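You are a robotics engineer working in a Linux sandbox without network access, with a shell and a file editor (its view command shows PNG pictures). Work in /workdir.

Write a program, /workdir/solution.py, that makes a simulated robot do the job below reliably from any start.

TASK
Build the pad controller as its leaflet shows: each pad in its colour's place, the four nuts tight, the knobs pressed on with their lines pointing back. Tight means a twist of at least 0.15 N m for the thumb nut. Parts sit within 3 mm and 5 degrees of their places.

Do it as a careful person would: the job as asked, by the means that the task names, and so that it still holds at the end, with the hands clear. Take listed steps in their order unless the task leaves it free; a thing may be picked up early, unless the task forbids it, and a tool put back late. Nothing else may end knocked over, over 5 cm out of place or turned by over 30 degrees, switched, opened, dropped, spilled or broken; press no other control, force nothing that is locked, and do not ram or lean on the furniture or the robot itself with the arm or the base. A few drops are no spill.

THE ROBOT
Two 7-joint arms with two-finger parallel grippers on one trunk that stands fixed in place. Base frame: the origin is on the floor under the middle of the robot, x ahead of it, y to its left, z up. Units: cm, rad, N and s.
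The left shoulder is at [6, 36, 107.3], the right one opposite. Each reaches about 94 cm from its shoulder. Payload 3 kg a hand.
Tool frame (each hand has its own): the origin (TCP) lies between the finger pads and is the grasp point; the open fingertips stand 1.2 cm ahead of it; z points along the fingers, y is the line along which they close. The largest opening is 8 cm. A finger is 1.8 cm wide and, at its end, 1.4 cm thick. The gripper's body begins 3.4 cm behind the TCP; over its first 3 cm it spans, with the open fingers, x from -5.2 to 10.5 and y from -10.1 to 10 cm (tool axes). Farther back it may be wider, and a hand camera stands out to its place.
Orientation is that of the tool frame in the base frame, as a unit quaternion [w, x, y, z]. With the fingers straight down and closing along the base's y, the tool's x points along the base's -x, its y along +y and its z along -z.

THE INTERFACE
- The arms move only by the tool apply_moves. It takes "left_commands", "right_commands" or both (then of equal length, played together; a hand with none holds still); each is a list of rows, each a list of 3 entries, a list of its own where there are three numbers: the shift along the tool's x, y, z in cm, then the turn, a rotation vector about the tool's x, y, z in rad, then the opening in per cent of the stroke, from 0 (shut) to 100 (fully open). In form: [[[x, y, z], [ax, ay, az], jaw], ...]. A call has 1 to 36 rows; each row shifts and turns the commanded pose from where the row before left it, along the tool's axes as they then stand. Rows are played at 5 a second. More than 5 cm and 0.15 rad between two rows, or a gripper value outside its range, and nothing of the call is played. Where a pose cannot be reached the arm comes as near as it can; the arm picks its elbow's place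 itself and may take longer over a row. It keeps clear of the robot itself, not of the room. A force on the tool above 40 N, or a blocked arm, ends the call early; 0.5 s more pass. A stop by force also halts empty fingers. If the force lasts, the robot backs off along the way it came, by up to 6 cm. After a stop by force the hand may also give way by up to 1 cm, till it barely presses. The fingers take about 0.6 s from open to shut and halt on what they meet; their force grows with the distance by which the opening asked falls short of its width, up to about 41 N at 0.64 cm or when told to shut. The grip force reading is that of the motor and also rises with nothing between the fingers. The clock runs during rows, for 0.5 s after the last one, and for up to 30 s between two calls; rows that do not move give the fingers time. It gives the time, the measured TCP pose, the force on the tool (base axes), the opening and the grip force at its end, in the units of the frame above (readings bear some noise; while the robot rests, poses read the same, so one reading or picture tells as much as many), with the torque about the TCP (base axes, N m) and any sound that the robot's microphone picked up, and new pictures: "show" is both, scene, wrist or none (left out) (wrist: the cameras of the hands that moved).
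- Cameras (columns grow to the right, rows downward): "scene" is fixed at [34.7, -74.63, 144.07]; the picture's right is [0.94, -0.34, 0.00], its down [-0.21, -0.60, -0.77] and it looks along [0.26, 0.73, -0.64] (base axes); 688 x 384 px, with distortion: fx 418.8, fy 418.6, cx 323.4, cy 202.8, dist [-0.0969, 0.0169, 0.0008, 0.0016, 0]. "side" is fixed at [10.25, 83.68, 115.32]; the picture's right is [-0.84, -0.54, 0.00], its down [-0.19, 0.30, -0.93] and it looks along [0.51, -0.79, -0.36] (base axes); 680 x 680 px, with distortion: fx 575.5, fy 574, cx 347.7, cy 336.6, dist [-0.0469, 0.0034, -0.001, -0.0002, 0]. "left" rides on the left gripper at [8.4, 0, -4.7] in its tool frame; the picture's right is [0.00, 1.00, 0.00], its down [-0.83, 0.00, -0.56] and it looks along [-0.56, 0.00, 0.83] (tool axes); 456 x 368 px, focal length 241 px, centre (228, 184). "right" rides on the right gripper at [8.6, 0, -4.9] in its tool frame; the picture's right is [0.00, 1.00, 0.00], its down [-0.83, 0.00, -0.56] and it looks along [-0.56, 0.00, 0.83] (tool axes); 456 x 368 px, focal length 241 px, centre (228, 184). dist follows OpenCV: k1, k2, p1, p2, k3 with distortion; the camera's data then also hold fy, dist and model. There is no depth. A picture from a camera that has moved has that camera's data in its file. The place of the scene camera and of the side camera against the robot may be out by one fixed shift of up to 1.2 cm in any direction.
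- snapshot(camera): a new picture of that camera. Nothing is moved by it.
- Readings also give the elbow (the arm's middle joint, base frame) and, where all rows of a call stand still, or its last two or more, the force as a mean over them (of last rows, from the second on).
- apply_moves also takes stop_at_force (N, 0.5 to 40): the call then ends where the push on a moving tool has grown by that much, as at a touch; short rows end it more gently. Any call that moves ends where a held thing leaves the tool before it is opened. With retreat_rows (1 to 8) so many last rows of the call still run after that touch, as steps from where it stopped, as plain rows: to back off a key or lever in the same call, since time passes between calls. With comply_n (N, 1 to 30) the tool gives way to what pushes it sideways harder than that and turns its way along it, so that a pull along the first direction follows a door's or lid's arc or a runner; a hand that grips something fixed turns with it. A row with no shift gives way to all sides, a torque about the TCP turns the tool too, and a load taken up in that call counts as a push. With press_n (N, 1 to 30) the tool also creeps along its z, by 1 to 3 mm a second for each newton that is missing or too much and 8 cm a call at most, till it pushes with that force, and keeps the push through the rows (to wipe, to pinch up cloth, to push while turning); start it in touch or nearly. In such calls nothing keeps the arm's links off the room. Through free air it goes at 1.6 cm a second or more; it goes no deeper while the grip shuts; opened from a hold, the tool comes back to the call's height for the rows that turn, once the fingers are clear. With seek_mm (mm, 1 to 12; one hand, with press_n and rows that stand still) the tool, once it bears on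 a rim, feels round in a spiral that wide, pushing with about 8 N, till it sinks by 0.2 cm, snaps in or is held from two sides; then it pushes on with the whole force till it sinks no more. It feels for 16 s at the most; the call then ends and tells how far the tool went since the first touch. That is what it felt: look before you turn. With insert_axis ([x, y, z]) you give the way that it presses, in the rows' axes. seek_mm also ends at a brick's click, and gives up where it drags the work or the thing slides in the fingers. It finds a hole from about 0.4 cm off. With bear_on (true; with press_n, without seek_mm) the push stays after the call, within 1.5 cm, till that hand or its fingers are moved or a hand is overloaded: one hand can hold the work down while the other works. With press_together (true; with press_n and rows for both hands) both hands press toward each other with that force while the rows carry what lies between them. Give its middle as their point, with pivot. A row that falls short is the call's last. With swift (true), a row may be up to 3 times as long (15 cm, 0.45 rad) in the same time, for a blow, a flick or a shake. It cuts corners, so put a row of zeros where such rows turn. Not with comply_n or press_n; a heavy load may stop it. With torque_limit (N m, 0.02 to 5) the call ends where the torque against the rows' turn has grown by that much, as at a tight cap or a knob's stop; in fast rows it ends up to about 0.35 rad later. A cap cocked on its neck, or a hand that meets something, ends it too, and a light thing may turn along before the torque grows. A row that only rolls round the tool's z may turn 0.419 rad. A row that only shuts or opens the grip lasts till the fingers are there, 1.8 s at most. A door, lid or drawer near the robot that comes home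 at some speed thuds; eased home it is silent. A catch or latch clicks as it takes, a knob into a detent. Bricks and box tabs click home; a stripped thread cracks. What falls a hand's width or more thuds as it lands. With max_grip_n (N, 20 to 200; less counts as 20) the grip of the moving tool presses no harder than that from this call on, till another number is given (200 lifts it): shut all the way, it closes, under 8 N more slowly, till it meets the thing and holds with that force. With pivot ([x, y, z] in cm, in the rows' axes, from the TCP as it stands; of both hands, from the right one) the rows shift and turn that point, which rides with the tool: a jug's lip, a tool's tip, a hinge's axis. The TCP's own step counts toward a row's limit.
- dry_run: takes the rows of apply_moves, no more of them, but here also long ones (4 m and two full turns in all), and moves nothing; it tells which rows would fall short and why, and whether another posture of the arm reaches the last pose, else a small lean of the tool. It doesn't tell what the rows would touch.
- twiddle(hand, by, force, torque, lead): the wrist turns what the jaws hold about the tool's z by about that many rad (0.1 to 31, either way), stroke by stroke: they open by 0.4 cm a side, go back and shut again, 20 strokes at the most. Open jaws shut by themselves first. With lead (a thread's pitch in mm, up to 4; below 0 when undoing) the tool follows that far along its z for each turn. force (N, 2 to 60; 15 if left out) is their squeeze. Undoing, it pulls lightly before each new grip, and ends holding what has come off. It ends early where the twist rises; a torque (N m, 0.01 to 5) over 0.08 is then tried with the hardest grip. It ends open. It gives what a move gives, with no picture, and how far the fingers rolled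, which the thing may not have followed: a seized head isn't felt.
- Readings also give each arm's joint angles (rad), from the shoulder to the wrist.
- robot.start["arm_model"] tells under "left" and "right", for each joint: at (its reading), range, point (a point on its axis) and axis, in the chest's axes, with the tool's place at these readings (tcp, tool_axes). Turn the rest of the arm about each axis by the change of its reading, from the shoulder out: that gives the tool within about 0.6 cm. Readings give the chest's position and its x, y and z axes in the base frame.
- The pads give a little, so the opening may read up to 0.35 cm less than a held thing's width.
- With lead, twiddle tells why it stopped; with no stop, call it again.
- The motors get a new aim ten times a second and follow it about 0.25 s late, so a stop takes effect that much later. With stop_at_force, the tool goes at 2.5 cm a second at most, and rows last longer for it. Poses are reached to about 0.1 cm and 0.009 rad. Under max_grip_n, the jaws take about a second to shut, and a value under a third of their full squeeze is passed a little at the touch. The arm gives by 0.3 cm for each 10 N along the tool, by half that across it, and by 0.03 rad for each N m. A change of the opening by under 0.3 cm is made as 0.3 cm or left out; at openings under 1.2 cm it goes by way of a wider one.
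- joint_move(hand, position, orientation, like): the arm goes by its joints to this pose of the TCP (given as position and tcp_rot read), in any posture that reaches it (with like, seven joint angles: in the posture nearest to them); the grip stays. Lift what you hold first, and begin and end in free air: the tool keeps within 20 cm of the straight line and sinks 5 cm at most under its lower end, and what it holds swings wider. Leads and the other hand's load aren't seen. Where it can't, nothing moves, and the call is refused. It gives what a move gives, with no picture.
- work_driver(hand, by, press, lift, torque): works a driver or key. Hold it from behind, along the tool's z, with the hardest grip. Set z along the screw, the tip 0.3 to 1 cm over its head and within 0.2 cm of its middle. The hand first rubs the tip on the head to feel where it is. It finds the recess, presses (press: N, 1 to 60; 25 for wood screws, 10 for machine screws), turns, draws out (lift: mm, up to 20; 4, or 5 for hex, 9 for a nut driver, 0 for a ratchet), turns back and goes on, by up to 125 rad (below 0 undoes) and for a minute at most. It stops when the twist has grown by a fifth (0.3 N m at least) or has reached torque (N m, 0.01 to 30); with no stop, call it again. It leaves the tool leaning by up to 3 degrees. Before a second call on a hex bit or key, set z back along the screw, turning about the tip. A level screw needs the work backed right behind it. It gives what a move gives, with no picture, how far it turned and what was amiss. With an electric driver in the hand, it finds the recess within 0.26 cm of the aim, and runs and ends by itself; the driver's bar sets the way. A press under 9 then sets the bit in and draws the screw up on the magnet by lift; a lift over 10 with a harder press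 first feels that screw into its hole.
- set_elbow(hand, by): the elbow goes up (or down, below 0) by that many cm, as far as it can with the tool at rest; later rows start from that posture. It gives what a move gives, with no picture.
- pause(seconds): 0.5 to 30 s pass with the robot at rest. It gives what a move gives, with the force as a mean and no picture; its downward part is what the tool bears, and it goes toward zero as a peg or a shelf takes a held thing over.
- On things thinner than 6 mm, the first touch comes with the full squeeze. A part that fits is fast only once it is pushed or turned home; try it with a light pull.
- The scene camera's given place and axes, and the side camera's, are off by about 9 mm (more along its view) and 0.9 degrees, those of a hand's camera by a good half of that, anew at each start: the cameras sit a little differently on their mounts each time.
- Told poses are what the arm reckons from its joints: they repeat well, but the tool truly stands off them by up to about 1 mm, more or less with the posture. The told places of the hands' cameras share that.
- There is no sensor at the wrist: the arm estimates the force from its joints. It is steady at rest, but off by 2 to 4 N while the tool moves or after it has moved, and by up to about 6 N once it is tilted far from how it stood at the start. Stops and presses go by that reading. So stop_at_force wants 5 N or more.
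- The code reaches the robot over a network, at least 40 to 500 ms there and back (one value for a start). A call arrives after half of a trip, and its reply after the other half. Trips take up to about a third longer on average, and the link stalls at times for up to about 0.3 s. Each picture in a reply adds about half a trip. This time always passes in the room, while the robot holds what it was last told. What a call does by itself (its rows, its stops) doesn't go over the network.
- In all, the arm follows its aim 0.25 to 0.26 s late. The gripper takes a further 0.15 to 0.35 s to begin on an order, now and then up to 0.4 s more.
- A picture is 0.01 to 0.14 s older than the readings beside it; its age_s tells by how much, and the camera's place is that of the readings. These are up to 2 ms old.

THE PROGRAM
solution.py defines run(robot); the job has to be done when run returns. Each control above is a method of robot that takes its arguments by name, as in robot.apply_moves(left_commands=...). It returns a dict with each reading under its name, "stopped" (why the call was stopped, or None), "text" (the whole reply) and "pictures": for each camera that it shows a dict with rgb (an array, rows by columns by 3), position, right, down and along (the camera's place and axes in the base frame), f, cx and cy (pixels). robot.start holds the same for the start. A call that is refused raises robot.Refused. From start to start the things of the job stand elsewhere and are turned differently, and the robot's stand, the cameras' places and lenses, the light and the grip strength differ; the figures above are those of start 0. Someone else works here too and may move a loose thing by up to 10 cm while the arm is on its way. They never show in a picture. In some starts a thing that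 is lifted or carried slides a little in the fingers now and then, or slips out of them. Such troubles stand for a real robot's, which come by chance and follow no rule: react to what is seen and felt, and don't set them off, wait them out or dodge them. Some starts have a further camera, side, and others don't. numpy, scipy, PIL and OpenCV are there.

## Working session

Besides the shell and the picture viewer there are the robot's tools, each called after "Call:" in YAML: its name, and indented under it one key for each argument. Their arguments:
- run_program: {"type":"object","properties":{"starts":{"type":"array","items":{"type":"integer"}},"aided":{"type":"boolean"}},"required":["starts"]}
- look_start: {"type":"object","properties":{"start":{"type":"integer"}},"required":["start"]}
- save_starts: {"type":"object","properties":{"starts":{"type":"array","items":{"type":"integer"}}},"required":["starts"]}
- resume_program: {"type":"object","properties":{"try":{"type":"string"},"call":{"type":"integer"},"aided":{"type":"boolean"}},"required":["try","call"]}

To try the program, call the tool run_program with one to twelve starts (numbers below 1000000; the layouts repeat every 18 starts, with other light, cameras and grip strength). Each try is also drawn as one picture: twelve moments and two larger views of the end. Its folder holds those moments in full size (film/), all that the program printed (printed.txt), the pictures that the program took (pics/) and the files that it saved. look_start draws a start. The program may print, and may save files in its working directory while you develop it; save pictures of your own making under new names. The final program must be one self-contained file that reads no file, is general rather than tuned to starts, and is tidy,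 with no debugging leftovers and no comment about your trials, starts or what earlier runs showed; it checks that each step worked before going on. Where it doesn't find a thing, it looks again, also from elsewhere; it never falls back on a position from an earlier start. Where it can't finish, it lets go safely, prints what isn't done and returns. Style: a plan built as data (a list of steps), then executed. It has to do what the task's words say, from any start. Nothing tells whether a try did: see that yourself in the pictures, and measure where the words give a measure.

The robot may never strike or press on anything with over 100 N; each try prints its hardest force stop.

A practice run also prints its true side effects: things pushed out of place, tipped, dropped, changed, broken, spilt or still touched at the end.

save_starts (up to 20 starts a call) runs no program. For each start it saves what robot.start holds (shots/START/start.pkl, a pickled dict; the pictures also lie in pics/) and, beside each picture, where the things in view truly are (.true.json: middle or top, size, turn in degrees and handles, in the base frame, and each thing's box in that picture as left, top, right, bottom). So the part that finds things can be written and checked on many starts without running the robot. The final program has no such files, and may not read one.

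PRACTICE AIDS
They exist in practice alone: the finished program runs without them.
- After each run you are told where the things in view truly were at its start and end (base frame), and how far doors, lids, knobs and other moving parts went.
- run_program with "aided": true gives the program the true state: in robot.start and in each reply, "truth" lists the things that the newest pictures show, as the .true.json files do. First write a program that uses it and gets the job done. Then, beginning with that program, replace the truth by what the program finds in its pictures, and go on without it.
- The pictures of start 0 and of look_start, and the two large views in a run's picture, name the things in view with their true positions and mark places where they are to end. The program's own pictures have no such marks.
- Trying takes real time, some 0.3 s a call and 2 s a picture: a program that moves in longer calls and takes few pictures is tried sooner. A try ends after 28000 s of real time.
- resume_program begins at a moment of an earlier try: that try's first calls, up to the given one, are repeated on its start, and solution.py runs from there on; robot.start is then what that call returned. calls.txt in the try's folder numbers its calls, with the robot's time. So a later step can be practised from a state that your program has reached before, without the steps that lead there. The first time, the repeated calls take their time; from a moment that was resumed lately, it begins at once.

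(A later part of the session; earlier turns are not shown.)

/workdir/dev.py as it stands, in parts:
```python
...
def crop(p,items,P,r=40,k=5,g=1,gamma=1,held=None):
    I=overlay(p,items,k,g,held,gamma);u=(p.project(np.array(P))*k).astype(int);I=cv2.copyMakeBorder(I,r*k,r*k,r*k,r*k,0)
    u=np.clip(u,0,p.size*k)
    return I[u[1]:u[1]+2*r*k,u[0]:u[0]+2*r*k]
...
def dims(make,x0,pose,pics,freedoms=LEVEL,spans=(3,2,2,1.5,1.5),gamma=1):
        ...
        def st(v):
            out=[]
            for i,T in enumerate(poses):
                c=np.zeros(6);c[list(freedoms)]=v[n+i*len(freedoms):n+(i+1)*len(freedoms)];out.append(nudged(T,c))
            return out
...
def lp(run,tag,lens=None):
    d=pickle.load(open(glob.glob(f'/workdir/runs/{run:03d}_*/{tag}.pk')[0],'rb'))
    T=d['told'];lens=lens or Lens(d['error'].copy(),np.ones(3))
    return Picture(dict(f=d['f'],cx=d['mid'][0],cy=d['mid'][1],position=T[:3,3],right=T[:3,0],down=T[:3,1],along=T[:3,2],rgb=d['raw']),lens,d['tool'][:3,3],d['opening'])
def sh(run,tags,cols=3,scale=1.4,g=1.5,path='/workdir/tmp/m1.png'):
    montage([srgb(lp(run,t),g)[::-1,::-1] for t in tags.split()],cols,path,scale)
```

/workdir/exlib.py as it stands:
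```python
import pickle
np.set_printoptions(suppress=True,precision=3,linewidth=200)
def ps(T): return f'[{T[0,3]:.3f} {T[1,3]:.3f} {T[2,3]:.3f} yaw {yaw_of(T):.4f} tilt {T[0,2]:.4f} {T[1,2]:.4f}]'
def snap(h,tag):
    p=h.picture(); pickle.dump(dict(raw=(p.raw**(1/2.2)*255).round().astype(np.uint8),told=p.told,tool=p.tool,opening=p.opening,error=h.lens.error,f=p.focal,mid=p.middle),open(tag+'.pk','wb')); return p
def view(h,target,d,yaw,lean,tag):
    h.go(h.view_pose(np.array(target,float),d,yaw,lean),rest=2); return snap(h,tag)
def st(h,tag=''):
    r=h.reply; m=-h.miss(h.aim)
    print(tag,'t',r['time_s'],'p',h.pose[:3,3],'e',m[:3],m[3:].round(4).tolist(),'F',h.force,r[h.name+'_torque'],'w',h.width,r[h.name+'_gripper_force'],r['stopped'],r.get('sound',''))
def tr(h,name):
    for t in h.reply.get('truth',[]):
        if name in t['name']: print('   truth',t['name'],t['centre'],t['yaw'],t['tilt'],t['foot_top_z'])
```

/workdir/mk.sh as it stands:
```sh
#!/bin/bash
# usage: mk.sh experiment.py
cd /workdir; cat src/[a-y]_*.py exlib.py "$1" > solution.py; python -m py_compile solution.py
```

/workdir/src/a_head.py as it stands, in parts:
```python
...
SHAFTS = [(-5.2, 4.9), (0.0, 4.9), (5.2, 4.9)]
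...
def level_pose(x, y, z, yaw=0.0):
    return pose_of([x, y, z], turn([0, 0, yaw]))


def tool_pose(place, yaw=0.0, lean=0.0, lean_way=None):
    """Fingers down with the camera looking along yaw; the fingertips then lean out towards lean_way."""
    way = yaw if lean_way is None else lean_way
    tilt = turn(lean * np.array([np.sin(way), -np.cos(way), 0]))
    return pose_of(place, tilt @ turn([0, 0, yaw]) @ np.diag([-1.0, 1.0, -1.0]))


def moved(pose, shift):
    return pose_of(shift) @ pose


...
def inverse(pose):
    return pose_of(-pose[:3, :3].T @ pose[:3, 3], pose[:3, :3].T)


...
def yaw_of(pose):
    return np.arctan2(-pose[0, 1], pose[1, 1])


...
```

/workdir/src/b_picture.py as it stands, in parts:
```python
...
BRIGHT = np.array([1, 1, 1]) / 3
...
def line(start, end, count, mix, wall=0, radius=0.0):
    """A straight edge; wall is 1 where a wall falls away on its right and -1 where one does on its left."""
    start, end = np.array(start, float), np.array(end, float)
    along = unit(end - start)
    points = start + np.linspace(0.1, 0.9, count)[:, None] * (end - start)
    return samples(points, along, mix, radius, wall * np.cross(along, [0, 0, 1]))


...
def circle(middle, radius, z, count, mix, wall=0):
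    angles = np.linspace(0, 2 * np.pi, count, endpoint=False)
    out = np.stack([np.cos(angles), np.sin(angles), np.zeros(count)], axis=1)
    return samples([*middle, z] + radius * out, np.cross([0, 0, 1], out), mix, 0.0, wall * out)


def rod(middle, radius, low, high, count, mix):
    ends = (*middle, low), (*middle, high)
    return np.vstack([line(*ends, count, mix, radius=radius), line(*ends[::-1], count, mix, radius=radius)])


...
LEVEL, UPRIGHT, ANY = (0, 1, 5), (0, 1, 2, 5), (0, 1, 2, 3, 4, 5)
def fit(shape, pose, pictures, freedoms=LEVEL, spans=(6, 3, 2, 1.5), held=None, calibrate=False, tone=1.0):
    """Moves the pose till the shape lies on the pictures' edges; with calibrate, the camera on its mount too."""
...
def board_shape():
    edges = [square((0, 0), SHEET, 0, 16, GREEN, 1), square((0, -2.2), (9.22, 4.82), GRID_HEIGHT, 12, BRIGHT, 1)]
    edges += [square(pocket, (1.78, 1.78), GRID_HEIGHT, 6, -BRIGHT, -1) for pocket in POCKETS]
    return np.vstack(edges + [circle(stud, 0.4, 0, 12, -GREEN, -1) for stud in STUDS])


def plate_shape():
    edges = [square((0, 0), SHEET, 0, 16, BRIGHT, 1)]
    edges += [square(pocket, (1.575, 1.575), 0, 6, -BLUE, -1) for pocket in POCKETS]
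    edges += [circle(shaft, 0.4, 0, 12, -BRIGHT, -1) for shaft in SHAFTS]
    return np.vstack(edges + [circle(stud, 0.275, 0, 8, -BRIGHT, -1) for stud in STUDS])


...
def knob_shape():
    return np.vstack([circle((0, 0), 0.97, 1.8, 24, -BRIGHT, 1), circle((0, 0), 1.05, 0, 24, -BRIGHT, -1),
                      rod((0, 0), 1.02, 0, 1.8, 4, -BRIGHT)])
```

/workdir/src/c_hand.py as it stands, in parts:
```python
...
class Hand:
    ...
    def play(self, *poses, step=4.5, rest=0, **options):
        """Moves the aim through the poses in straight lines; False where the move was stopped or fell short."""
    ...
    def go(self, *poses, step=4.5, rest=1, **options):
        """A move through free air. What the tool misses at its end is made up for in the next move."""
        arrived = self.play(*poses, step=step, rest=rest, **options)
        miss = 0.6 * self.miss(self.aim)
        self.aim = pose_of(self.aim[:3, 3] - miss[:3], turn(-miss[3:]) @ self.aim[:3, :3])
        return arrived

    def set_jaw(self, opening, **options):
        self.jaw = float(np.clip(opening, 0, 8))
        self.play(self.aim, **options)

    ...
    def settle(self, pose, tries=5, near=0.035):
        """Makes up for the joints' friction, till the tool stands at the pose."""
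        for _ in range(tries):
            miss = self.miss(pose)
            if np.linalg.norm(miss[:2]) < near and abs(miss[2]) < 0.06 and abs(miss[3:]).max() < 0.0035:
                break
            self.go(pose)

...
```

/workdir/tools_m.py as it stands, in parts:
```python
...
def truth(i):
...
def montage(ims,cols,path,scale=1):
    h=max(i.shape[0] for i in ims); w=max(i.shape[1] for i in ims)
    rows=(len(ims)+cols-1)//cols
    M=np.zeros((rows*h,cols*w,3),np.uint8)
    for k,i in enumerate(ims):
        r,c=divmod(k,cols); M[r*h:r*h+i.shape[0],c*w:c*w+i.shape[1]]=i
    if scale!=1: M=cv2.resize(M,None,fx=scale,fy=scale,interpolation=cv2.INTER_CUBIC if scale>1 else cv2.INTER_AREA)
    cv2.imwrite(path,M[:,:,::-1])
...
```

```bash
cd /workdir; ls runs/014_start0 runs/014_start0/film; tail -5 runs/014_start0/calls.txt; cat runs/014_start0/printed.txt | tail -40; python - <<'E'
from tools_m import *
for t in truth(0): print(t)
E
```

```text
runs/014_start0:
calls.txt
film
film.png
g0.pk
g3.pk
g4.pk
g5.pk
g6.pk
n0.pk
n1.pk
n2.pk
n3.pk
n4.pk
n5.pk
pics
printed.txt
r0.pk
r1.pk
r2.pk
solution.py

runs/014_start0/film:
00_471s.png
01_496s.png
02_496s.png
03_522s.png
04_551s.png
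05_551s.png
06_617s.png
07_617s.png
08_679s.png
09_740s.png
10_740s.png
11_741s.png
342 617.8 s apply_moves
343 678.5 s twiddle
344 679.8 s apply_moves
345 739.7 s twiddle
346 740.8 s apply_moves
right_joint angles: [0.911, 0.661, -0.332, 1.967, 0.386, 0.578, 2.068]
right_elbow: [23.8, -17.5, 127.51]
chest position: [-0.01, -0.01, 107.29]
chest axes: [[1.0, 0.0, 0.0], [0.0, 1.0, 0.0], [0.0, 0.0, 1.0]]
fingers rolled: 15.708
strokes: 6
   truth thumb nut [57.0, -3.1, 77.5] 133.0 0 [76.8, 78.3]
   truth thumb nut [65.3, -38.4, 74.7] 54.0 0 [74.0, 75.5]
   truth thumb nut [53.2, -37.6, 74.7] 56.0 0 [74.0, 75.5]
   truth thumb nut [71.3, -30.8, 74.7] 43.0 0 [74.0, 75.5]
   truth face plate [62.0, 8.0, 76.6] -90.0 0 [76.5, 76.7]
time_s: 739.7
left_position: [44.99, 40.03, 99.89]
left_tcp_rot: [0.001, -0.001, 1.0, -0.003]
left_wrist_force: [-0.8, -1.0, -0.7]
left_mean force: [-0.88, -1.04, -0.78]
left_torque: [0.02, 0.06, -0.19]
left_width: 3.04
left_gripper_force: 0.0
left_joint angles: [-0.918, -0.534, 0.819, 2.644, 0.485, 0.939, -0.475]
left_elbow: [3.9, 23.41, 137.41]
right_position: [56.99, -3.12, 78.65]
right_tcp_rot: [0.0, 1.0, 0.011, 0.003]
right_wrist_force: [0.0, -1.0, 1.2]
right_mean force: [0.06, -0.83, 1.12]
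right_torque: [-0.1, 0.21, -0.06]
right_width: 3.11
right_gripper_force: 0.0
right_joint angles: [-0.009, 0.744, 0.583, 1.946, -0.67, 0.648, -2.159]
right_elbow: [32.52, -31.71, 125.91]
chest position: [-0.01, -0.01, 107.29]
chest axes: [[1.0, 0.0, 0.0], [0.0, 1.0, 0.0], [0.0, 0.0, 1.0]]
fingers rolled: 8.255
strokes: 7
stopped: the twist at the wrist rose to the torque asked for
   truth thumb nut [57.0, -3.1, 77.5] -141.0 0 [76.7, 78.2]
   truth thumb nut [65.3, -38.4, 74.7] 54.0 0 [74.0, 75.5]
   truth thumb nut [53.2, -37.6, 74.7] 56.0 0 [74.0, 75.5]
   truth thumb nut [71.3, -30.8, 74.7] 43.0 0 [74.0, 75.5]
   truth face plate [62.0, 7.9, 76.6] -90.0 0 [76.5, 76.7]
{'name': 'pad circuit board', 'centre': [68.9, 32.8, 77.3], 'size': [24.8, 14.6, 2.5], 'yaw': 7.0, 'tilt': 0, 'foot_top_z': [76.0, 78.5], 'box': [103, 376, 303, 454]}
{'name': 'face plate', 'centre': [67.0, -17.6, 76.1], 'size': [24.8, 14.6, 0.2], 'yaw': 176.0, 'tilt': 0, 'foot_top_z': [76.0, 76.2], 'box': [319, 298, 454, 340]}
{'name': 'yellow drum pad', 'centre': [61.4, 3.8, 74.7], 'size': [3.3, 3.3, 1.5], 'yaw': -79.0, 'tilt': 0, 'foot_top_z': [74.0, 75.5], 'box': [342, 354, 366, 371]}
{'name': 'purple drum pad', 'centre': [57.6, 12.1, 74.7], 'size': [3.3, 3.3, 1.5], 'yaw': 33.0, 'tilt': 0, 'foot_top_z': [74.0, 75.5], 'box': [337, 377, 357, 393]}
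{'name': 'purple drum pad', 'centre': [48.4, -8.2, 74.7], 'size': [3.3, 3.3, 1.5], 'yaw': -61.0, 'tilt': 0, 'foot_top_z': [74.0, 75.5], 'box': [439, 348, 459, 362]}
{'name': 'blue drum pad', 'centre': [50.4, 7.8, 74.7], 'size': [3.3, 3.3, 1.5], 'yaw': 64.0, 'tilt': 0, 'foot_top_z': [74.0, 75.5], 'box': [383, 376, 412, 394]}
{'name': 'red drum pad', 'centre': [51.0, 20.0, 74.7], 'size': [3.3, 3.3, 1.5], 'yaw': -24.0, 'tilt': 0, 'foot_top_z': [74.0, 75.5], 'box': [340, 404, 371, 426]}
{'name': 'yellow drum pad', 'centre': [55.3, 1.3, 74.7], 'size': [3.3, 3.3, 1.5], 'yaw': 98.0, 'tilt': 0, 'foot_top_z': [74.0, 75.5], 'box': [378, 357, 403, 373]}
{'name': 'red drum pad', 'centre': [58.7, -4.8, 74.7], 'size': [3.3, 3.3, 1.5], 'yaw': -67.0, 'tilt': 0, 'foot_top_z': [74.0, 75.5], 'box': [381, 343, 401, 357]}
{'name': 'blue drum pad', 'centre': [57.4, 19.2, 74.7], 'size': [3.3, 3.3, 1.5], 'yaw': 117.0, 'tilt': 0, 'foot_top_z': [74.0, 75.5], 'box': [310, 393, 335, 410]}
{'name': 'thumb nut', 'centre': [59.3, -33.3, 74.7], 'size': [1.9, 1.9, 1.5], 'yaw': -135.0, 'tilt': 0, 'foot_top_z': [74.0, 75.5], 'box': [445, 305, 454, 314]}
{'name': 'thumb nut', 'centre': [65.3, -38.4, 74.7], 'size': [1.9, 1.9, 1.5], 'yaw': 54.0, 'tilt': 0, 'foot_top_z': [74.0, 75.5], 'box': [430, 296, 439, 303]}
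{'name': 'thumb nut', 'centre': [53.2, -37.6, 74.7], 'size': [1.9, 1.9, 1.5], 'yaw': 56.0, 'tilt': 0, 'foot_top_z': [74.0, 75.5], 'box': [477, 304, 486, 313]}
{'name': 'thumb nut', 'centre': [71.3, -30.8, 74.7], 'size': [1.9, 1.9, 1.5], 'yaw': 43.0, 'tilt': 0, 'foot_top_z': [74.0, 75.5], 'box': [393, 300, 401, 307]}
{'name': 'black knob', 'centre': [55.3, 44.5, 74.9], 'size': [2.0, 2.0, 1.8], 'yaw': -83.0, 'tilt': 0, 'foot_top_z': [74.0, 75.8], 'box': [204, 476, 224, 499]}
{'name': 'black knob', 'centre': [68.8, 46.0, 74.9], 'size': [2.0, 2.0, 1.8], 'yaw': -67.0, 'tilt': 0, 'foot_top_z': [74.0, 75.8], 'box': [121, 449, 140, 470]}
```

View /workdir/start0/pics/000_scene.png

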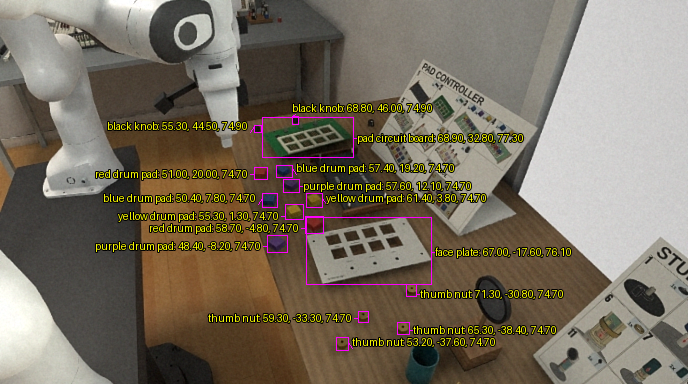

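```bash
cd /workdir; cat > ex8.py <<'E'
def run(robot):
    L=Hand(robot,'left');R=Hand(robot,'right')
    L.lens.error=np.array([-0.069,0.076,-1.221,-0.004,0.007,0.004])
    R.jaw=R.width;R.go(moved(R.aim,[0,0,10]),tool_pose([45,-40,100],0))
    P=level_pose(62,7.95,76.7,-1.57);pics=[]
    L.jaw=4
    for i,(h,y) in enumerate([(10,0),(5,0),(5,-1.57),(5,1.2)]):
        L.go(tool_pose(P[:3,3]+[4.9,0,h],y),rest=2);pics.append(snap(L,f's{i}'))
    f=fit(plate_shape(),P,pics,UPRIGHT,(8,5,3,2));print(ps(f.pose),f[1:])
    for j,(x,y) in enumerate([(55.3,44.5),(68.8,46)]):
        K=level_pose(x,y,74)
        L.go(tool_pose([x,y,90],0))
        pics=[]
        for i,(h,yy) in enumerate([(10,0),(5.5,0),(5.5,-1.5)]):
            L.go(tool_pose([x,y,74+h],yy),rest=2);pics.append(snap(L,f'k{j}{i}'));tr(L,'knob')
            f=fit(knob_shape(),K,pics[-1:],(0,1),(8,5,3,2));print(ps(f.pose),f[1:])
        L.go(moved(L.aim,[0,0,8]))
E
./mk.sh ex8.py
```

```text
(no output)
```

Call:
resume_program:
  try: "runs/014_start0"
  call: 346
  aided: true

```text
start 0: the program ran to its end; ended at 799 s after 25 calls; force stops 0; side effects: none; picture: runs/015_start0/film.png
truly, at the start (base frame, cm): pad circuit board middle [68.9, 32.8, 77.3], turned 7.0 degrees; face plate middle [67.0, -17.6, 76.1], turned 176.0 degrees; yellow drum pad middle [61.4, 3.8, 74.7], turned -79.0 degrees; purple drum pad middle [57.6, 12.1, 74.7], turned 33.0 degrees; purple drum pad middle [48.4, -8.2, 74.7], turned -61.0 degrees; blue drum pad middle [50.4, 7.8, 74.7], turned 64.0 degrees; red drum pad middle [51.0, 20.0, 74.7], turned -24.0 degrees; yellow drum pad middle [55.3, 1.3, 74.7], turned 98.0 degrees; red drum pad middle [58.7, -4.8, 74.7], turned -67.0 degrees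; blue drum pad middle [57.4, 19.2, 74.7], turned 117.0 degrees; thumb nut middle [59.3, -33.3, 74.7], turned -135.0 degrees; thumb nut middle [65.3, -38.4, 74.7], turned 54.0 degrees; thumb nut middle [53.2, -37.6, 74.7], turned 56.0 degrees; thumb nut middle [71.3, -30.8, 74.7], turned 43.0 degrees; black knob middle [55.3, 44.5, 74.9], turned -83.0 degrees; black knob middle [68.8, 46.0, 74.9], turned -67.0 degrees
truly, at the end (base frame, cm): pad circuit board middle [62.1, 8.0, 76.9], turned -89.0 degrees; face plate middle [67.1, -17.5, 76.1], turned 176.0 degrees; yellow drum pad middle [62.0, 14.6, 76.5], turned -89.0 degrees; purple drum pad middle [62.1, 10.2, 76.5], turned -89.0 degrees; purple drum pad middle [62.2, 5.8, 76.5], turned -89.0 degrees; blue drum pad middle [62.2, 1.4, 76.5], turned 1.0 degrees; red drum pad middle [57.6, 14.5, 76.5], turned 1.0 degrees; yellow drum pad middle [57.7, 10.1, 76.5], turned 1.0 degrees; red drum pad middle [57.7, 5.7, 76.5], turned -179.0 degrees; blue drum pad middle [54.5, 0.8, 74.7], turned 90.0 degrees; thumb nut middle [57.3, -3.2, 77.5], turned -127.0 degrees; thumb nut middle [65.3, -38.4, 74.7], turned 54.0 degrees; thumb nut middle [53.2, -37.6, 74.7], turned 56.0 degrees; thumb nut middle [71.3, -30.8, 74.7], turned 43.0 degrees; black knob middle [55.3, 44.5, 74.9], turned -83.0 degrees; black knob middle [68.8, 46.0, 74.9], turned -67.0 degrees
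[62.038 8.030 76.094 yaw -1.5894 tilt 0.0000 0.0000] (np.float64(0.2222222222222222), 114)
   truth black knob [55.3, 44.5, 74.9] -83.0 0 [74.0, 75.8]
   truth black knob [68.8, 46.0, 74.9] -67.0 0 [74.0, 75.8]
[55.204 44.428 74.000 yaw -0.0000 tilt 0.0000 0.0000] (np.float64(0.90625), 29)
   truth black knob [55.3, 44.5, 74.9] -83.0 0 [74.0, 75.8]
   truth black knob [68.8, 46.0, 74.9] -67.0 0 [74.0, 75.8]
[55.223 44.397 74.000 yaw -0.0000 tilt 0.0000 0.0000] (np.float64(0.875), 28)
   truth black knob [55.3, 44.5, 74.9] -83.0 0 [74.0, 75.8]
   truth black knob [68.8, 46.0, 74.9] -67.0 0 [74.0, 75.8]
[55.251 44.493 74.000 yaw -0.0000 tilt 0.0000 0.0000] (np.float64(0.8125), 26)
   truth black knob [55.3, 44.5, 74.9] -83.0 0 [74.0, 75.8]
   truth black knob [68.8, 46.0, 74.9] -67.0 0 [74.0, 75.8]
[68.783 45.929 74.000 yaw -0.0000 tilt 0.0000 0.0000] (np.float64(0.90625), 29)
   truth black knob [55.3, 44.5, 74.9] -83.0 0 [74.0, 75.8]
   truth black knob [68.8, 46.0, 74.9] -67.0 0 [74.0, 75.8]
[68.737 45.900 74.000 yaw -0.0000 tilt 0.0000 0.0000] (np.float64(0.90625), 29)
   truth black knob [55.3, 44.5, 74.9] -83.0 0 [74.0, 75.8]
   truth black knob [68.8, 46.0, 74.9] -67.0 0 [74.0, 75.8]
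[68.764 45.973 74.000 yaw -0.0000 tilt 0.0000 0.0000] (np.float64(0.96875), 31)
```

View /workdir/runs/015_start0/film.png

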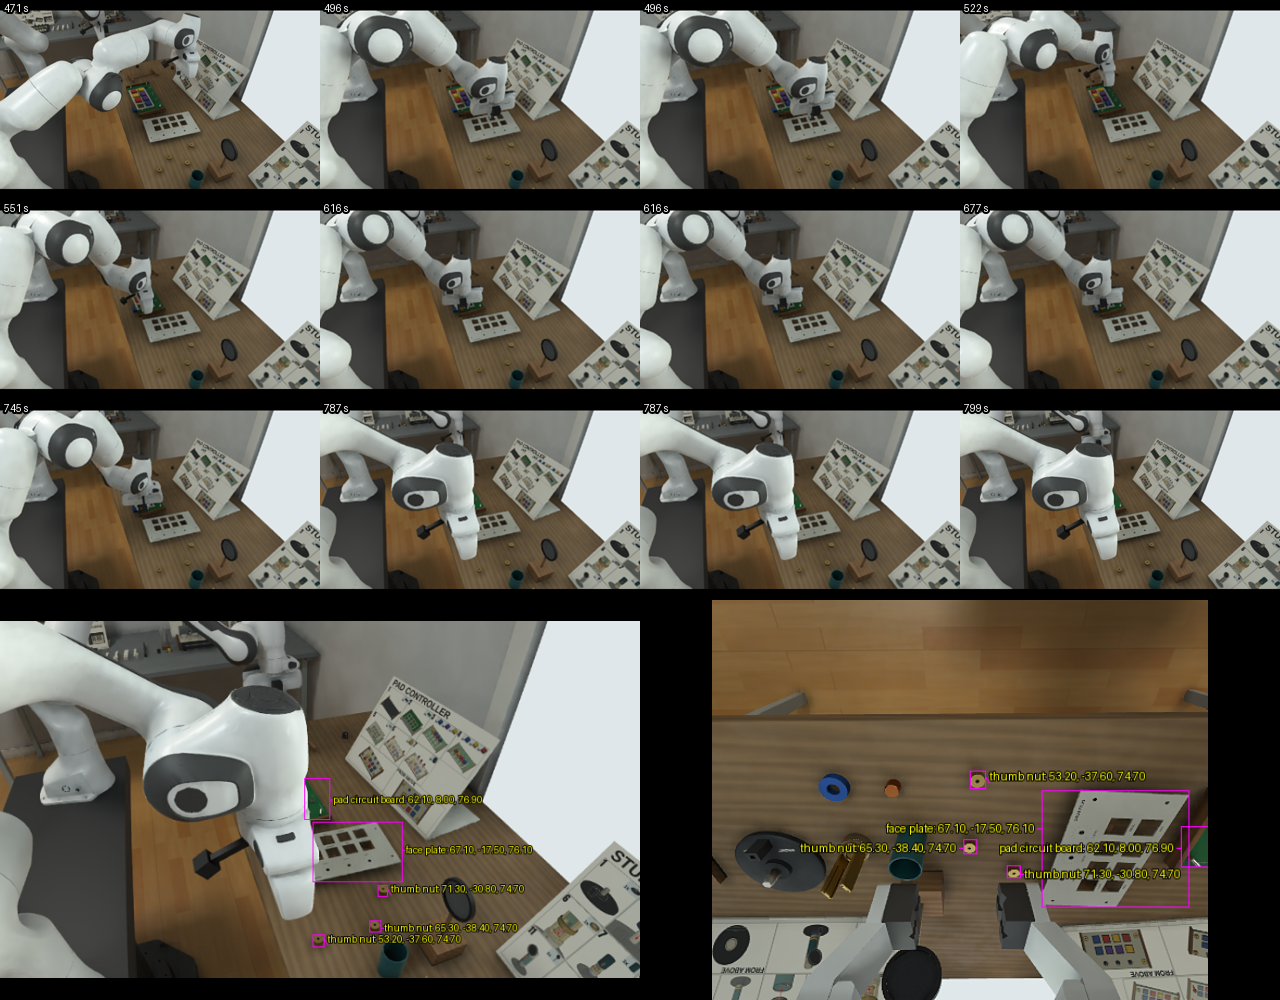

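```bash
cd /workdir; python - <<'E'
from dev import *
sh(15,'s0 s1 s2 k00 k01 k12',3,1.4,1.5)
E
cat runs/014_start0/printed.txt | head -40; sed -n 285,330p runs/015_start0/calls.txt
```

```text
[62.007 8.056 75.754 yaw -1.5593 tilt 0.0000 0.0000] (np.float64(0.9079861111111112), 523)
[62.013 8.013 75.754 yaw -1.5585 tilt 0.0000 0.0000] (np.float64(0.9186046511627907), 79)
[66.981 -17.598 76.268 yaw 3.0745 tilt 0.0000 0.0000] (np.float64(1.0), 132)
 t 492.2 p [ 66.97 -17.55  77.  ] e [-0.004  0.019  0.013] [-0.0, -0.0, -0.0009] F [ 0.2 -1.1  1.2] [-0.13, 0.19, -0.07] w 2.29 0.1 None 
shut t 493.9 p [ 66.96 -17.56  77.01] e [-0.014  0.009  0.023] [-0.0, -0.0, -0.0009] F [ 0.4 -1.4  1.2] [-0.17, 0.28, -0.03] w 1.19 41.4 None 
lift t 496.1 p [ 66.91 -17.63  82.92] e [-0.026 -0.024 -0.027] [-0.0, -0.0, -0.0004] F [ 0.  -0.7 -0.9] [-0.04, 0.28, -0.32] w 1.17 41.1 None 
over t 499.7 p [61.97  8.04 82.76] e [-0.017  0.011  0.042] [0.0016, -0.0008, 0.0015] F [ 0.  -1.  -1.9] [-0.09, 0.21, -0.13] w 1.17 41.7 None 
[62.054 7.944 78.843 yaw -1.5529 tilt -0.0022 -0.0023] (np.float64(1.0), 89) [-0.043 0.000 0.747 yaw 1.5696 tilt 0.0003 0.0010]
near t 510.4 p [61.97  8.03 79.28] e [-0.     0.008  0.012] [0.0012, -0.0001, -0.002] F [-0.2  0.1 -0.2] [-0.09, 0.15, -0.04] w 1.17 41.1 None 
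[-0.021 0.000 2.779 yaw -0.0051 tilt 0.0030 -0.0003]
h 2.3 t 511.6 p [61.99  8.02 79.01] e [ 0.02  -0.002  0.009] [0.0012, -0.0001, -0.002] F [-0.8 -0.1 -0.1] [-0.05, 0.05, -0.02] w 1.17 41.0 None 
[-0.011 0.020 2.509 yaw -0.0051 tilt 0.0030 -0.0003]
h 2.1 t 512.8 p [61.96  8.02 78.84] e [-0.01  -0.002  0.039] [0.0012, -0.0001, -0.002] F [-0.8 -0.3 -0.8] [0.0, 0.11, 0.03] w 1.17 40.8 None 
[-0.011 -0.010 2.339 yaw -0.0051 tilt 0.0030 -0.0003]
h 1.9 t 514.0 p [61.96  8.04 78.62] e [-0.01   0.018  0.019] [0.0012, -0.0001, -0.002] F [-0.5 -1.3 -1.1] [0.08, 0.15, -0.01] w 1.17 40.7 None 
[-0.031 -0.010 2.119 yaw -0.0051 tilt 0.0030 -0.0003]
h 1.7 t 515.2 p [61.98  8.04 78.49] e [0.01  0.018 0.089] [0.0012, -0.0001, -0.002] F [-0.3  0.1 -0.6] [-0.04, 0.13, -0.1] w 1.17 41.0 None 
[-0.031 0.010 1.989 yaw -0.0051 tilt 0.0030 -0.0003]
h 1.5 t 516.5 p [61.97  8.05 78.46] e [-0.     0.028  0.259] [0.0012, -0.0001, -0.002] F [-0.4 -0.6  1.9] [0.0, 0.17, -0.16] w 1.17 41.1 None 
[-0.041 0.001 1.959 yaw -0.0051 tilt 0.0030 -0.0003]
[62.024 8.043 77.711 yaw -1.5623 tilt -0.0012 -0.0023] (np.float64(1.0), 89) [-0.043 -0.000 0.749 yaw 1.5698 tilt 0.0004 0.0018]
open t 519.8 p [61.91  8.   78.48] e [-0.06  -0.022  0.279] [-0.0008, 0.0019, -0.0] F [-0.1 -1.2  0.7] [0.08, 0.2, -0.2] w 1.67 0.0 None 
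[62.046 8.033 76.747 yaw -1.5592 tilt -0.0014 0.0005] (np.float64(0.9363636363636364), 309)
[59.271 -33.285 74.050 yaw -0.0000 tilt 0.0000 0.0000] (np.float64(0.9705882352941176), 33)
 t 533.8 p [ 59.29 -33.25  75.77] e [0.007 0.014 0.008] [0.0008, -0.0008, 0.0008] F [-0.9  0.   1.2] [-0.05, 0.15, -0.07] w 3.56 0.1 None 
shut t 535.2 p [ 59.28 -33.26  75.76] e [-0.003  0.004 -0.002] [0.0008, -0.0008, 0.0008] F [-0.9  0.   1.2] [-0.03, 0.14, -0.06] w 1.91 40.6 None 
[0.012 -0.029 1.710 yaw 0.0020 tilt -0.0020 0.0020] [0.386 -0.002 1.499 yaw 0.0020 tilt -0.0020 0.0020] (np.float64(0.8421052631578947), 16)
[61.992 8.009 76.747 yaw -1.5608 tilt -0.0014 0.0005] (np.float64(0.9259259259259259), 75)
near t 546.1 p [57.09 -3.13 79.95] e [-0.003  0.005 -0.003] [-0.0014, 0.0014, 0.0] F [-0.1 -1.1  1. ] [0.15, 0.1, -0.26] w 1.91 41.1 None 
h 1.3 t 547.3 p [57.1  -3.14 79.73] e [ 0.007 -0.005 -0.026] [-0.0014, 0.0014, 0.0] F [ 0.1 -0.8  0.8] [0.12, 0.19, -0.12] w 1.91 41.6 None 
h 1.1 t 548.5 p [57.11 -3.14 79.54] e [ 0.017 -0.005 -0.016] [-0.0014, 0.0014, 0.0] F [ 0.1 -0.2  0.3] [0.11, 0.26, -0.05] w 1.91 41.2 None 
h 0.9 t 549.8 p [57.11 -3.11 79.3 ] e [ 0.017  0.025 -0.056] [-0.0014, 0.0014, 0.0] F [ 0.8  0.1 -0.3] [0.06, 0.34, -0.05] w 1.91 41.0 None 
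h 0.7 t 551.0 p [57.11 -3.12 79.16] e [0.017 0.015 0.004] [-0.0014, 0.0014, 0.0] F [0.3 0.7 0.5] [-0.11, 0.26, -0.01] w 1.91 40.6 None 
h 0.5 t 552.2 p [57.08 -3.11 78.97] e [-0.013  0.025  0.014] [-0.0014, 0.0014, 0.0] F [-0.8  1.2 -0.1] [-0.09, 0.19, 0.02] w 1.91 41.0 None 
h 0.3 t 553.5 p [57.08 -3.11 78.97] e [-0.013  0.025  0.214] [-0.0014, 0.0014, 0.0] F [-2.4 -0.1  4.3] [-0.07, 0.23, 0.03] w 1.91 41.3 None 
time_s: 616.8
left_position: [44.99, 40.03, 99.89]
left_tcp_rot: [0.001, -0.001, 1.0, -0.003]
left_wrist_force: [-2.7, -1.3, -0.4]
left_mean force: [-2.77, -1.21, -0.33]
285 459.9 s apply_moves
286 463.5 s apply_moves
287 467.5 s apply_moves
288 468.5 s apply_moves
289 470.7 s apply_moves
290 473.4 s apply_moves
291 475.8 s apply_moves
292 476.8 s apply_moves
293 478.7 s apply_moves
294 479.7 s apply_moves
295 482.3 s apply_moves
296 483.3 s apply_moves
297 489.0 s apply_moves
298 490.0 s apply_moves
299 492.2 s apply_moves
300 493.9 s apply_moves
301 495.8 s apply_moves
302 499.4 s apply_moves
303 501.5 s apply_moves
304 502.6 s apply_moves
305 504.0 s apply_moves
306 505.2 s apply_moves
307 506.4 s apply_moves
308 507.6 s apply_moves
309 508.9 s apply_moves
310 510.1 s apply_moves
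311 511.3 s apply_moves
312 512.6 s apply_moves
313 513.8 s apply_moves
314 515.0 s apply_moves
315 516.3 s apply_moves
316 517.3 s apply_moves
317 519.3 s apply_moves
318 520.9 s apply_moves
319 522.0 s apply_moves
320 524.5 s apply_moves
321 525.5 s apply_moves
322 527.0 s apply_moves
323 530.4 s apply_moves
324 531.4 s apply_moves
325 533.3 s apply_moves
326 534.7 s apply_moves
327 538.0 s apply_moves
328 539.0 s apply_moves
329 540.6 s apply_moves
330 541.9 s apply_moves
```

View /workdir/tmp/m1.png

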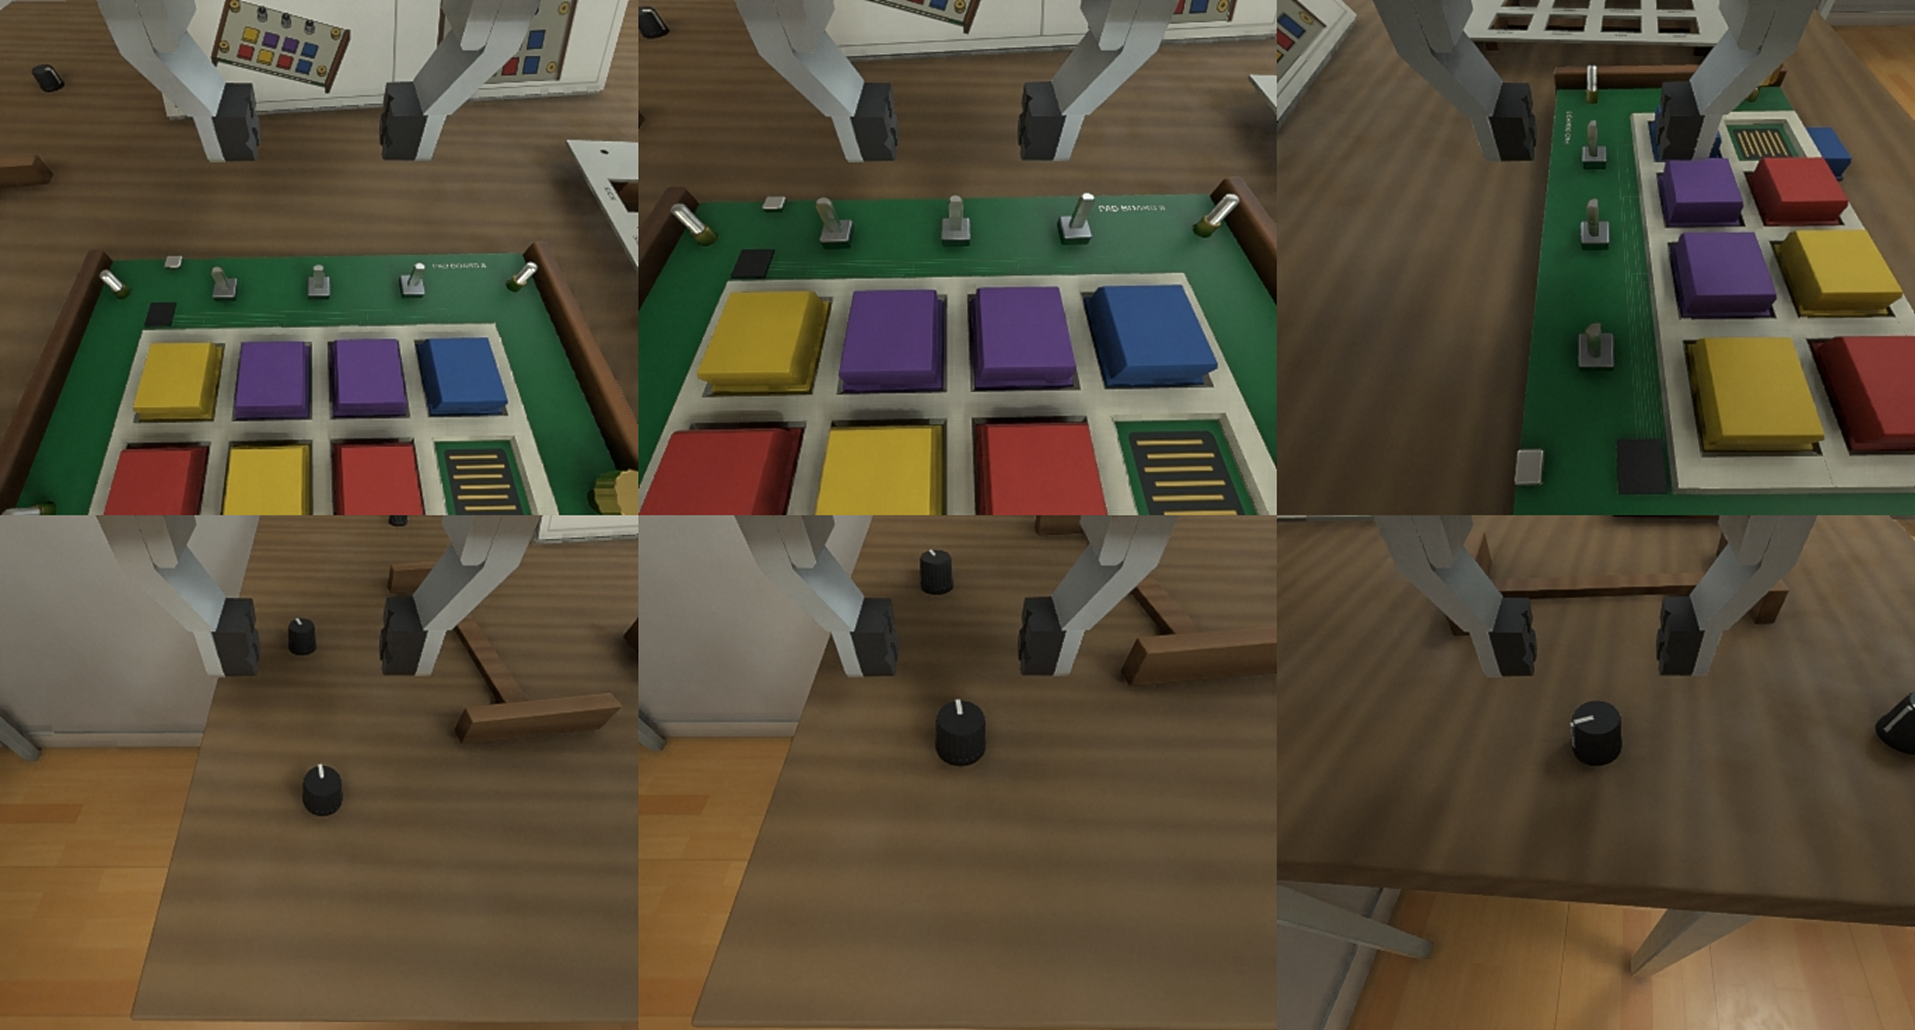

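```bash
cd /workdir; python - <<'E'
from dev import *
ims=[]
for t,P in [('k01',(55.25,44.45,75)),('k02',(55.25,44.45,75)),('k11',(68.8,46,75)),('k12',(68.8,46,75))]:
    p=lp(15,t);f=fit(knob_shape(),level_pose(P[0],P[1],74),[p],(0,1),(8,5,3,2))
    ims.append(crop(p,[(knob_shape(),f.pose)],P,35,7,3)[::-1,::-1])
for t,P in [('s1',(67,13.2,77.5)),('s1',(67,8,77.5)),('s2',(67,13.2,77.5)),('s3',(67,8,77.5))]:
    p=lp(15,t);ims.append(crop(p,[],P,35,7,2)[::-1,::-1])
montage(ims,4,'tmp/m1.png')
E
```

```text
(no output)
```

View /workdir/tmp/m1.png

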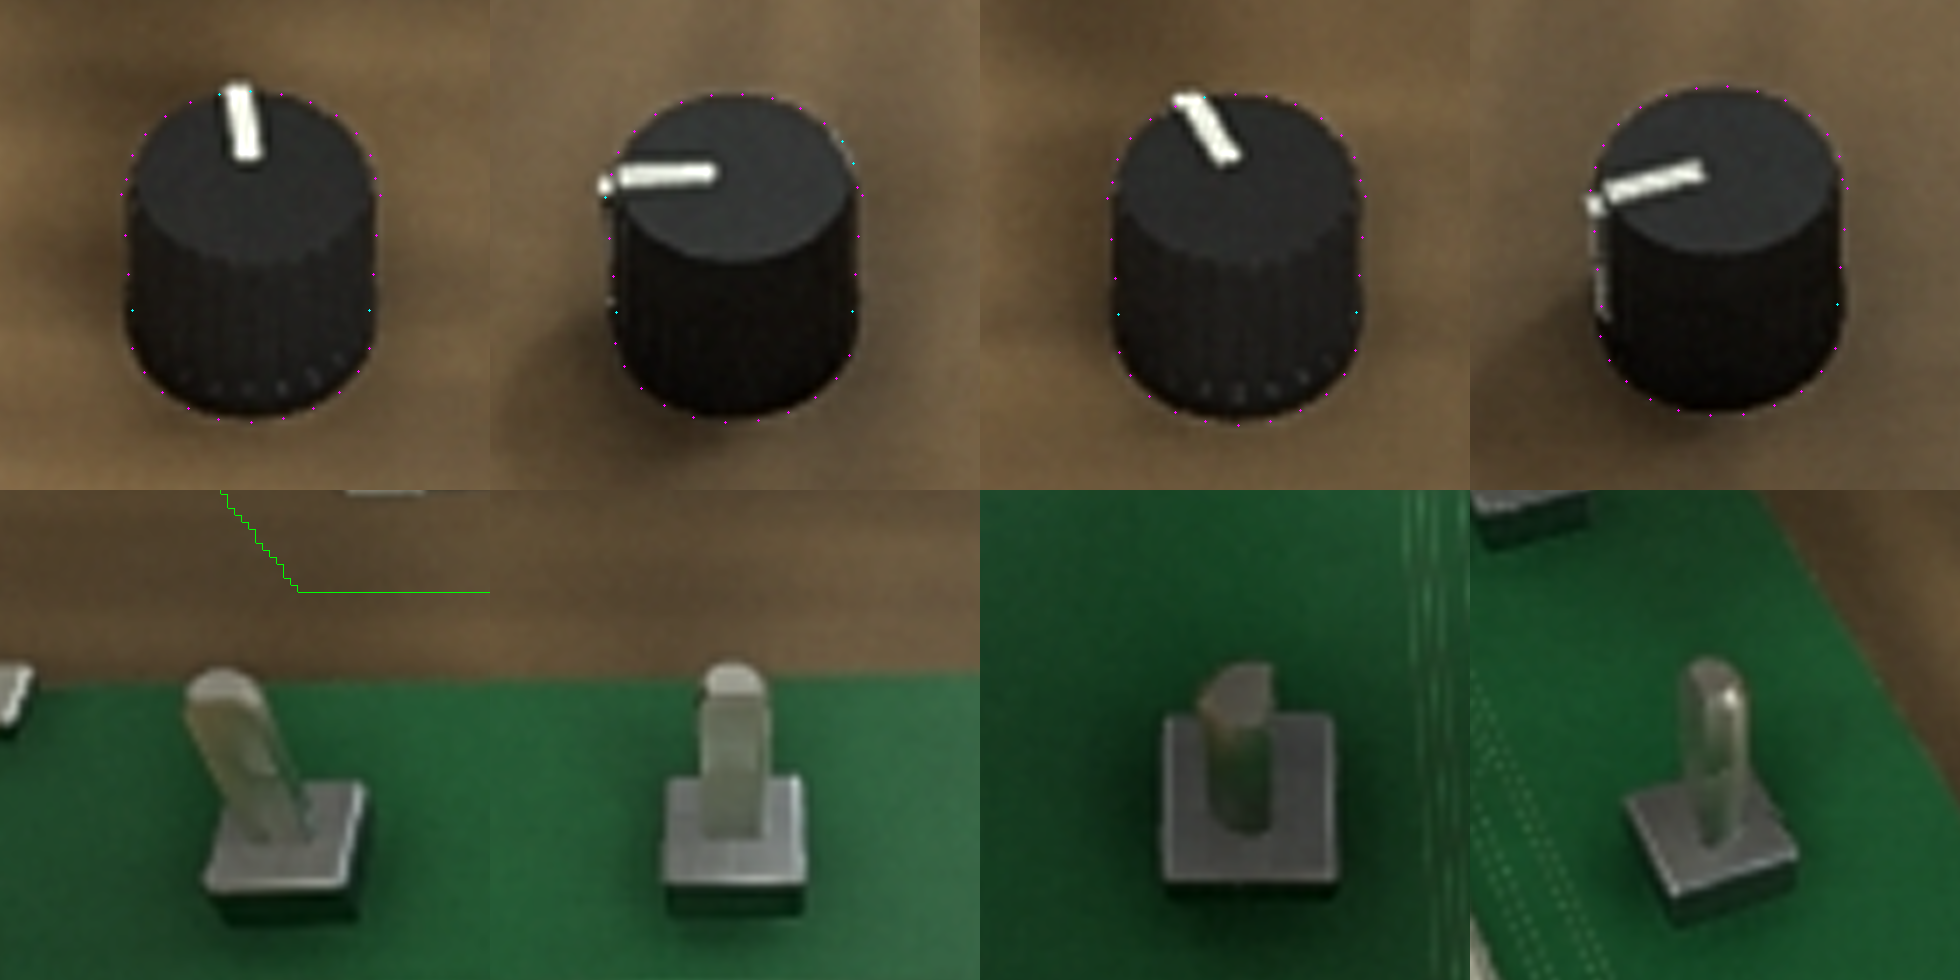

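```bash
cd /workdir; python - <<'E'
from dev import *
def mk(r1,r0,h,w,a,b): return np.vstack([circle((0, 0), r1, h, 24, -BRIGHT, 1), circle((0, 0), r0, 0, 24, -BRIGHT, -1), rod((0, 0), (r0+r1)/2, 0, h, 4, -BRIGHT), line((w,a,h+.02),(w,b,h+.02),6,BRIGHT), line((-w,b,h+.02),(-w,a,h+.02),6,BRIGHT)])
for tone in (1,.45):
  for j,(x,y,a) in enumerate([(55.25,44.45,-83),(68.77,45.95,-67)]):
    pics=[lp(15,f'k{j}{i}') for i in range(3)]
    s,T=dims(mk,dict(r1=.95,r0=1.0,h=1.8,w=.1,a=.2,b=.9),level_pose(x,y,74.0,np.radians(a)),pics,UPRIGHT,gamma=tone)
    for p in pics: f=fit(s,T[0],[p],LEVEL,tone=tone);print('      ',ps(f.pose),np.degrees(yaw_of(f.pose)).round(1),f[1:])
E
cat > ex9.py <<'E'
def kshape(r1=.93,r0=1.0,h=1.8,w=.1,a=.2,b=.9): return np.vstack([circle((0, 0), r1, h, 24, -BRIGHT, 1), circle((0, 0), r0, 0, 24, -BRIGHT, -1), rod((0, 0), (r0+r1)/2, 0, h, 4, -BRIGHT), line((w,a,h+.02),(w,b,h+.02),6,BRIGHT), line((-w,b,h+.02),(-w,a,h+.02),6,BRIGHT)])
def run(robot):
    L=Hand(robot,'left')
    L.lens.error=np.array([-0.069,0.076,-1.221,-0.004,0.007,0.004])
    B=level_pose(62.05,8.0,75.75,-1.555)
    L.jaw=3.6
    for j,(x,y,a,err) in enumerate([(55.3,44.5,-83,0),(68.8,46,-67,.1)]):
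        K=level_pose(x,y,74,np.radians(a));grip=tool_pose([0,0,.5+1.2],np.pi/2)
        L.go(moved(L.aim,[0,0,6]),moved(K@grip,[0,0,12]),moved(K@grip,[0,0,3.5]),rest=2);p=snap(L,f'n{j}')
        f=fit(kshape(),K,[p],LEVEL,(8,5,3,2),tone=.45);print(ps(f.pose),f[1:]);K=f.pose
        L.go(K@grip,step=1.5);st(L);L.set_jaw(0,max_grip_n=200);st(L,'shut');held=inverse(L.pose)@K;print(ps(held));held[1,3]=0
        S=B@level_pose(*SHAFTS[j],0)
        at=lambda h: moved(S@inverse(held),[0,0,h])
        L.go(moved(L.aim,[0,0,7]),at(6),at(3.2),rest=2);p=snap(L,f'm{j}')
        f=fit(board_shape(),B,[p],LEVEL,(5,3,2));print(ps(f.pose),f[1:]);B=f.pose;S=f.pose@level_pose(*SHAFTS[j],0,err)
        L.go(at(2.7));L.settle(at(2.7),near=.02);st(L,'near')
        for h in np.arange(2.5,-.5,-.2):
            L.play(moved(L.aim,[0,0,at(h)[2,3]-L.aim[2,3]]),step=.3,rest=1);st(L,f'h {h:.1f} {L.pose[2,3]-at(0)[2,3]:.2f}');tr(L,'knob')
            if L.pose[2,3]-L.aim[2,3]>1.1: break
        print(L.reply['text'])
        snap(L,f'o{j}');tr(L,'knob')
        L.play(moved(L.aim,[0,0,L.pose[2,3]-L.aim[2,3]]));L.set_jaw(3.6);L.go(moved(L.aim,[0,0,4]),rest=2);snap(L,f'q{j}');tr(L,'knob')
E
./mk.sh ex9.py
```

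```text
140 0.104 {'r1': 0.943, 'r0': 1.118, 'h': 1.809, 'w': -0.085, 'a': 0.01, 'b': 0.009}
    [55.270 44.419 73.987 yaw -1.7485 tilt 0.0000 0.0000]
       [55.295 44.435 73.987 yaw -1.5235 tilt 0.0000 0.0000] -87.3 (np.float64(0.9318181818181818), 41)
       [55.309 44.424 73.987 yaw -1.3883 tilt 0.0000 0.0000] -79.5 (np.float64(0.9090909090909091), 40)
       [55.277 44.419 73.987 yaw -1.7006 tilt 0.0000 0.0000] -97.4 (np.float64(0.7727272727272727), 34)
137 0.134 {'r1': 0.939, 'r0': 1.07, 'h': 1.787, 'w': -0.089, 'a': 0.712, 'b': 0.7}
    [68.783 45.915 73.992 yaw -1.2078 tilt 0.0000 0.0000]
       [68.823 45.926 73.992 yaw -1.1880 tilt 0.0000 0.0000] -68.1 (np.float64(0.9318181818181818), 41)
       [68.784 45.900 73.992 yaw -1.1932 tilt 0.0000 0.0000] -68.4 (np.float64(0.9302325581395349), 40)
       [68.767 45.928 73.992 yaw -1.2334 tilt 0.0000 0.0000] -70.7 (np.float64(0.9772727272727273), 43)
109 0.154 {'r1': 0.948, 'r0': 1.095, 'h': 1.789, 'w': 0.022, 'a': 0.194, 'b': 0.197}
    [55.267 44.415 73.982 yaw -1.0639 tilt 0.0000 0.0000]
       [55.283 44.432 73.982 yaw -1.5478 tilt 0.0000 0.0000] -88.7 (np.float64(0.8181818181818182), 36)
       [55.308 44.390 73.982 yaw -1.7204 tilt 0.0000 0.0000] -98.6 (np.float64(0.7674418604651163), 33)
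       [55.255 44.414 73.982 yaw -1.5500 tilt 0.0000 0.0000] -88.8 (np.float64(0.7441860465116279), 32)
101 0.198 {'r1': 0.951, 'r0': 1.047, 'h': 1.769, 'w': 0.108, 'a': 0.761, 'b': 0.564}
    [68.787 45.919 73.984 yaw -1.2162 tilt 0.0000 0.0000]
       [68.818 45.930 73.984 yaw -1.5226 tilt 0.0000 0.0000] -87.2 (np.float64(0.7954545454545454), 35)
       [68.785 45.902 73.984 yaw -1.2148 tilt 0.0000 0.0000] -69.6 (np.float64(0.6590909090909091), 29)
       [68.774 45.927 73.984 yaw -1.6032 tilt 0.0000 0.0000] -91.9 (np.float64(0.7906976744186046), 34)
```

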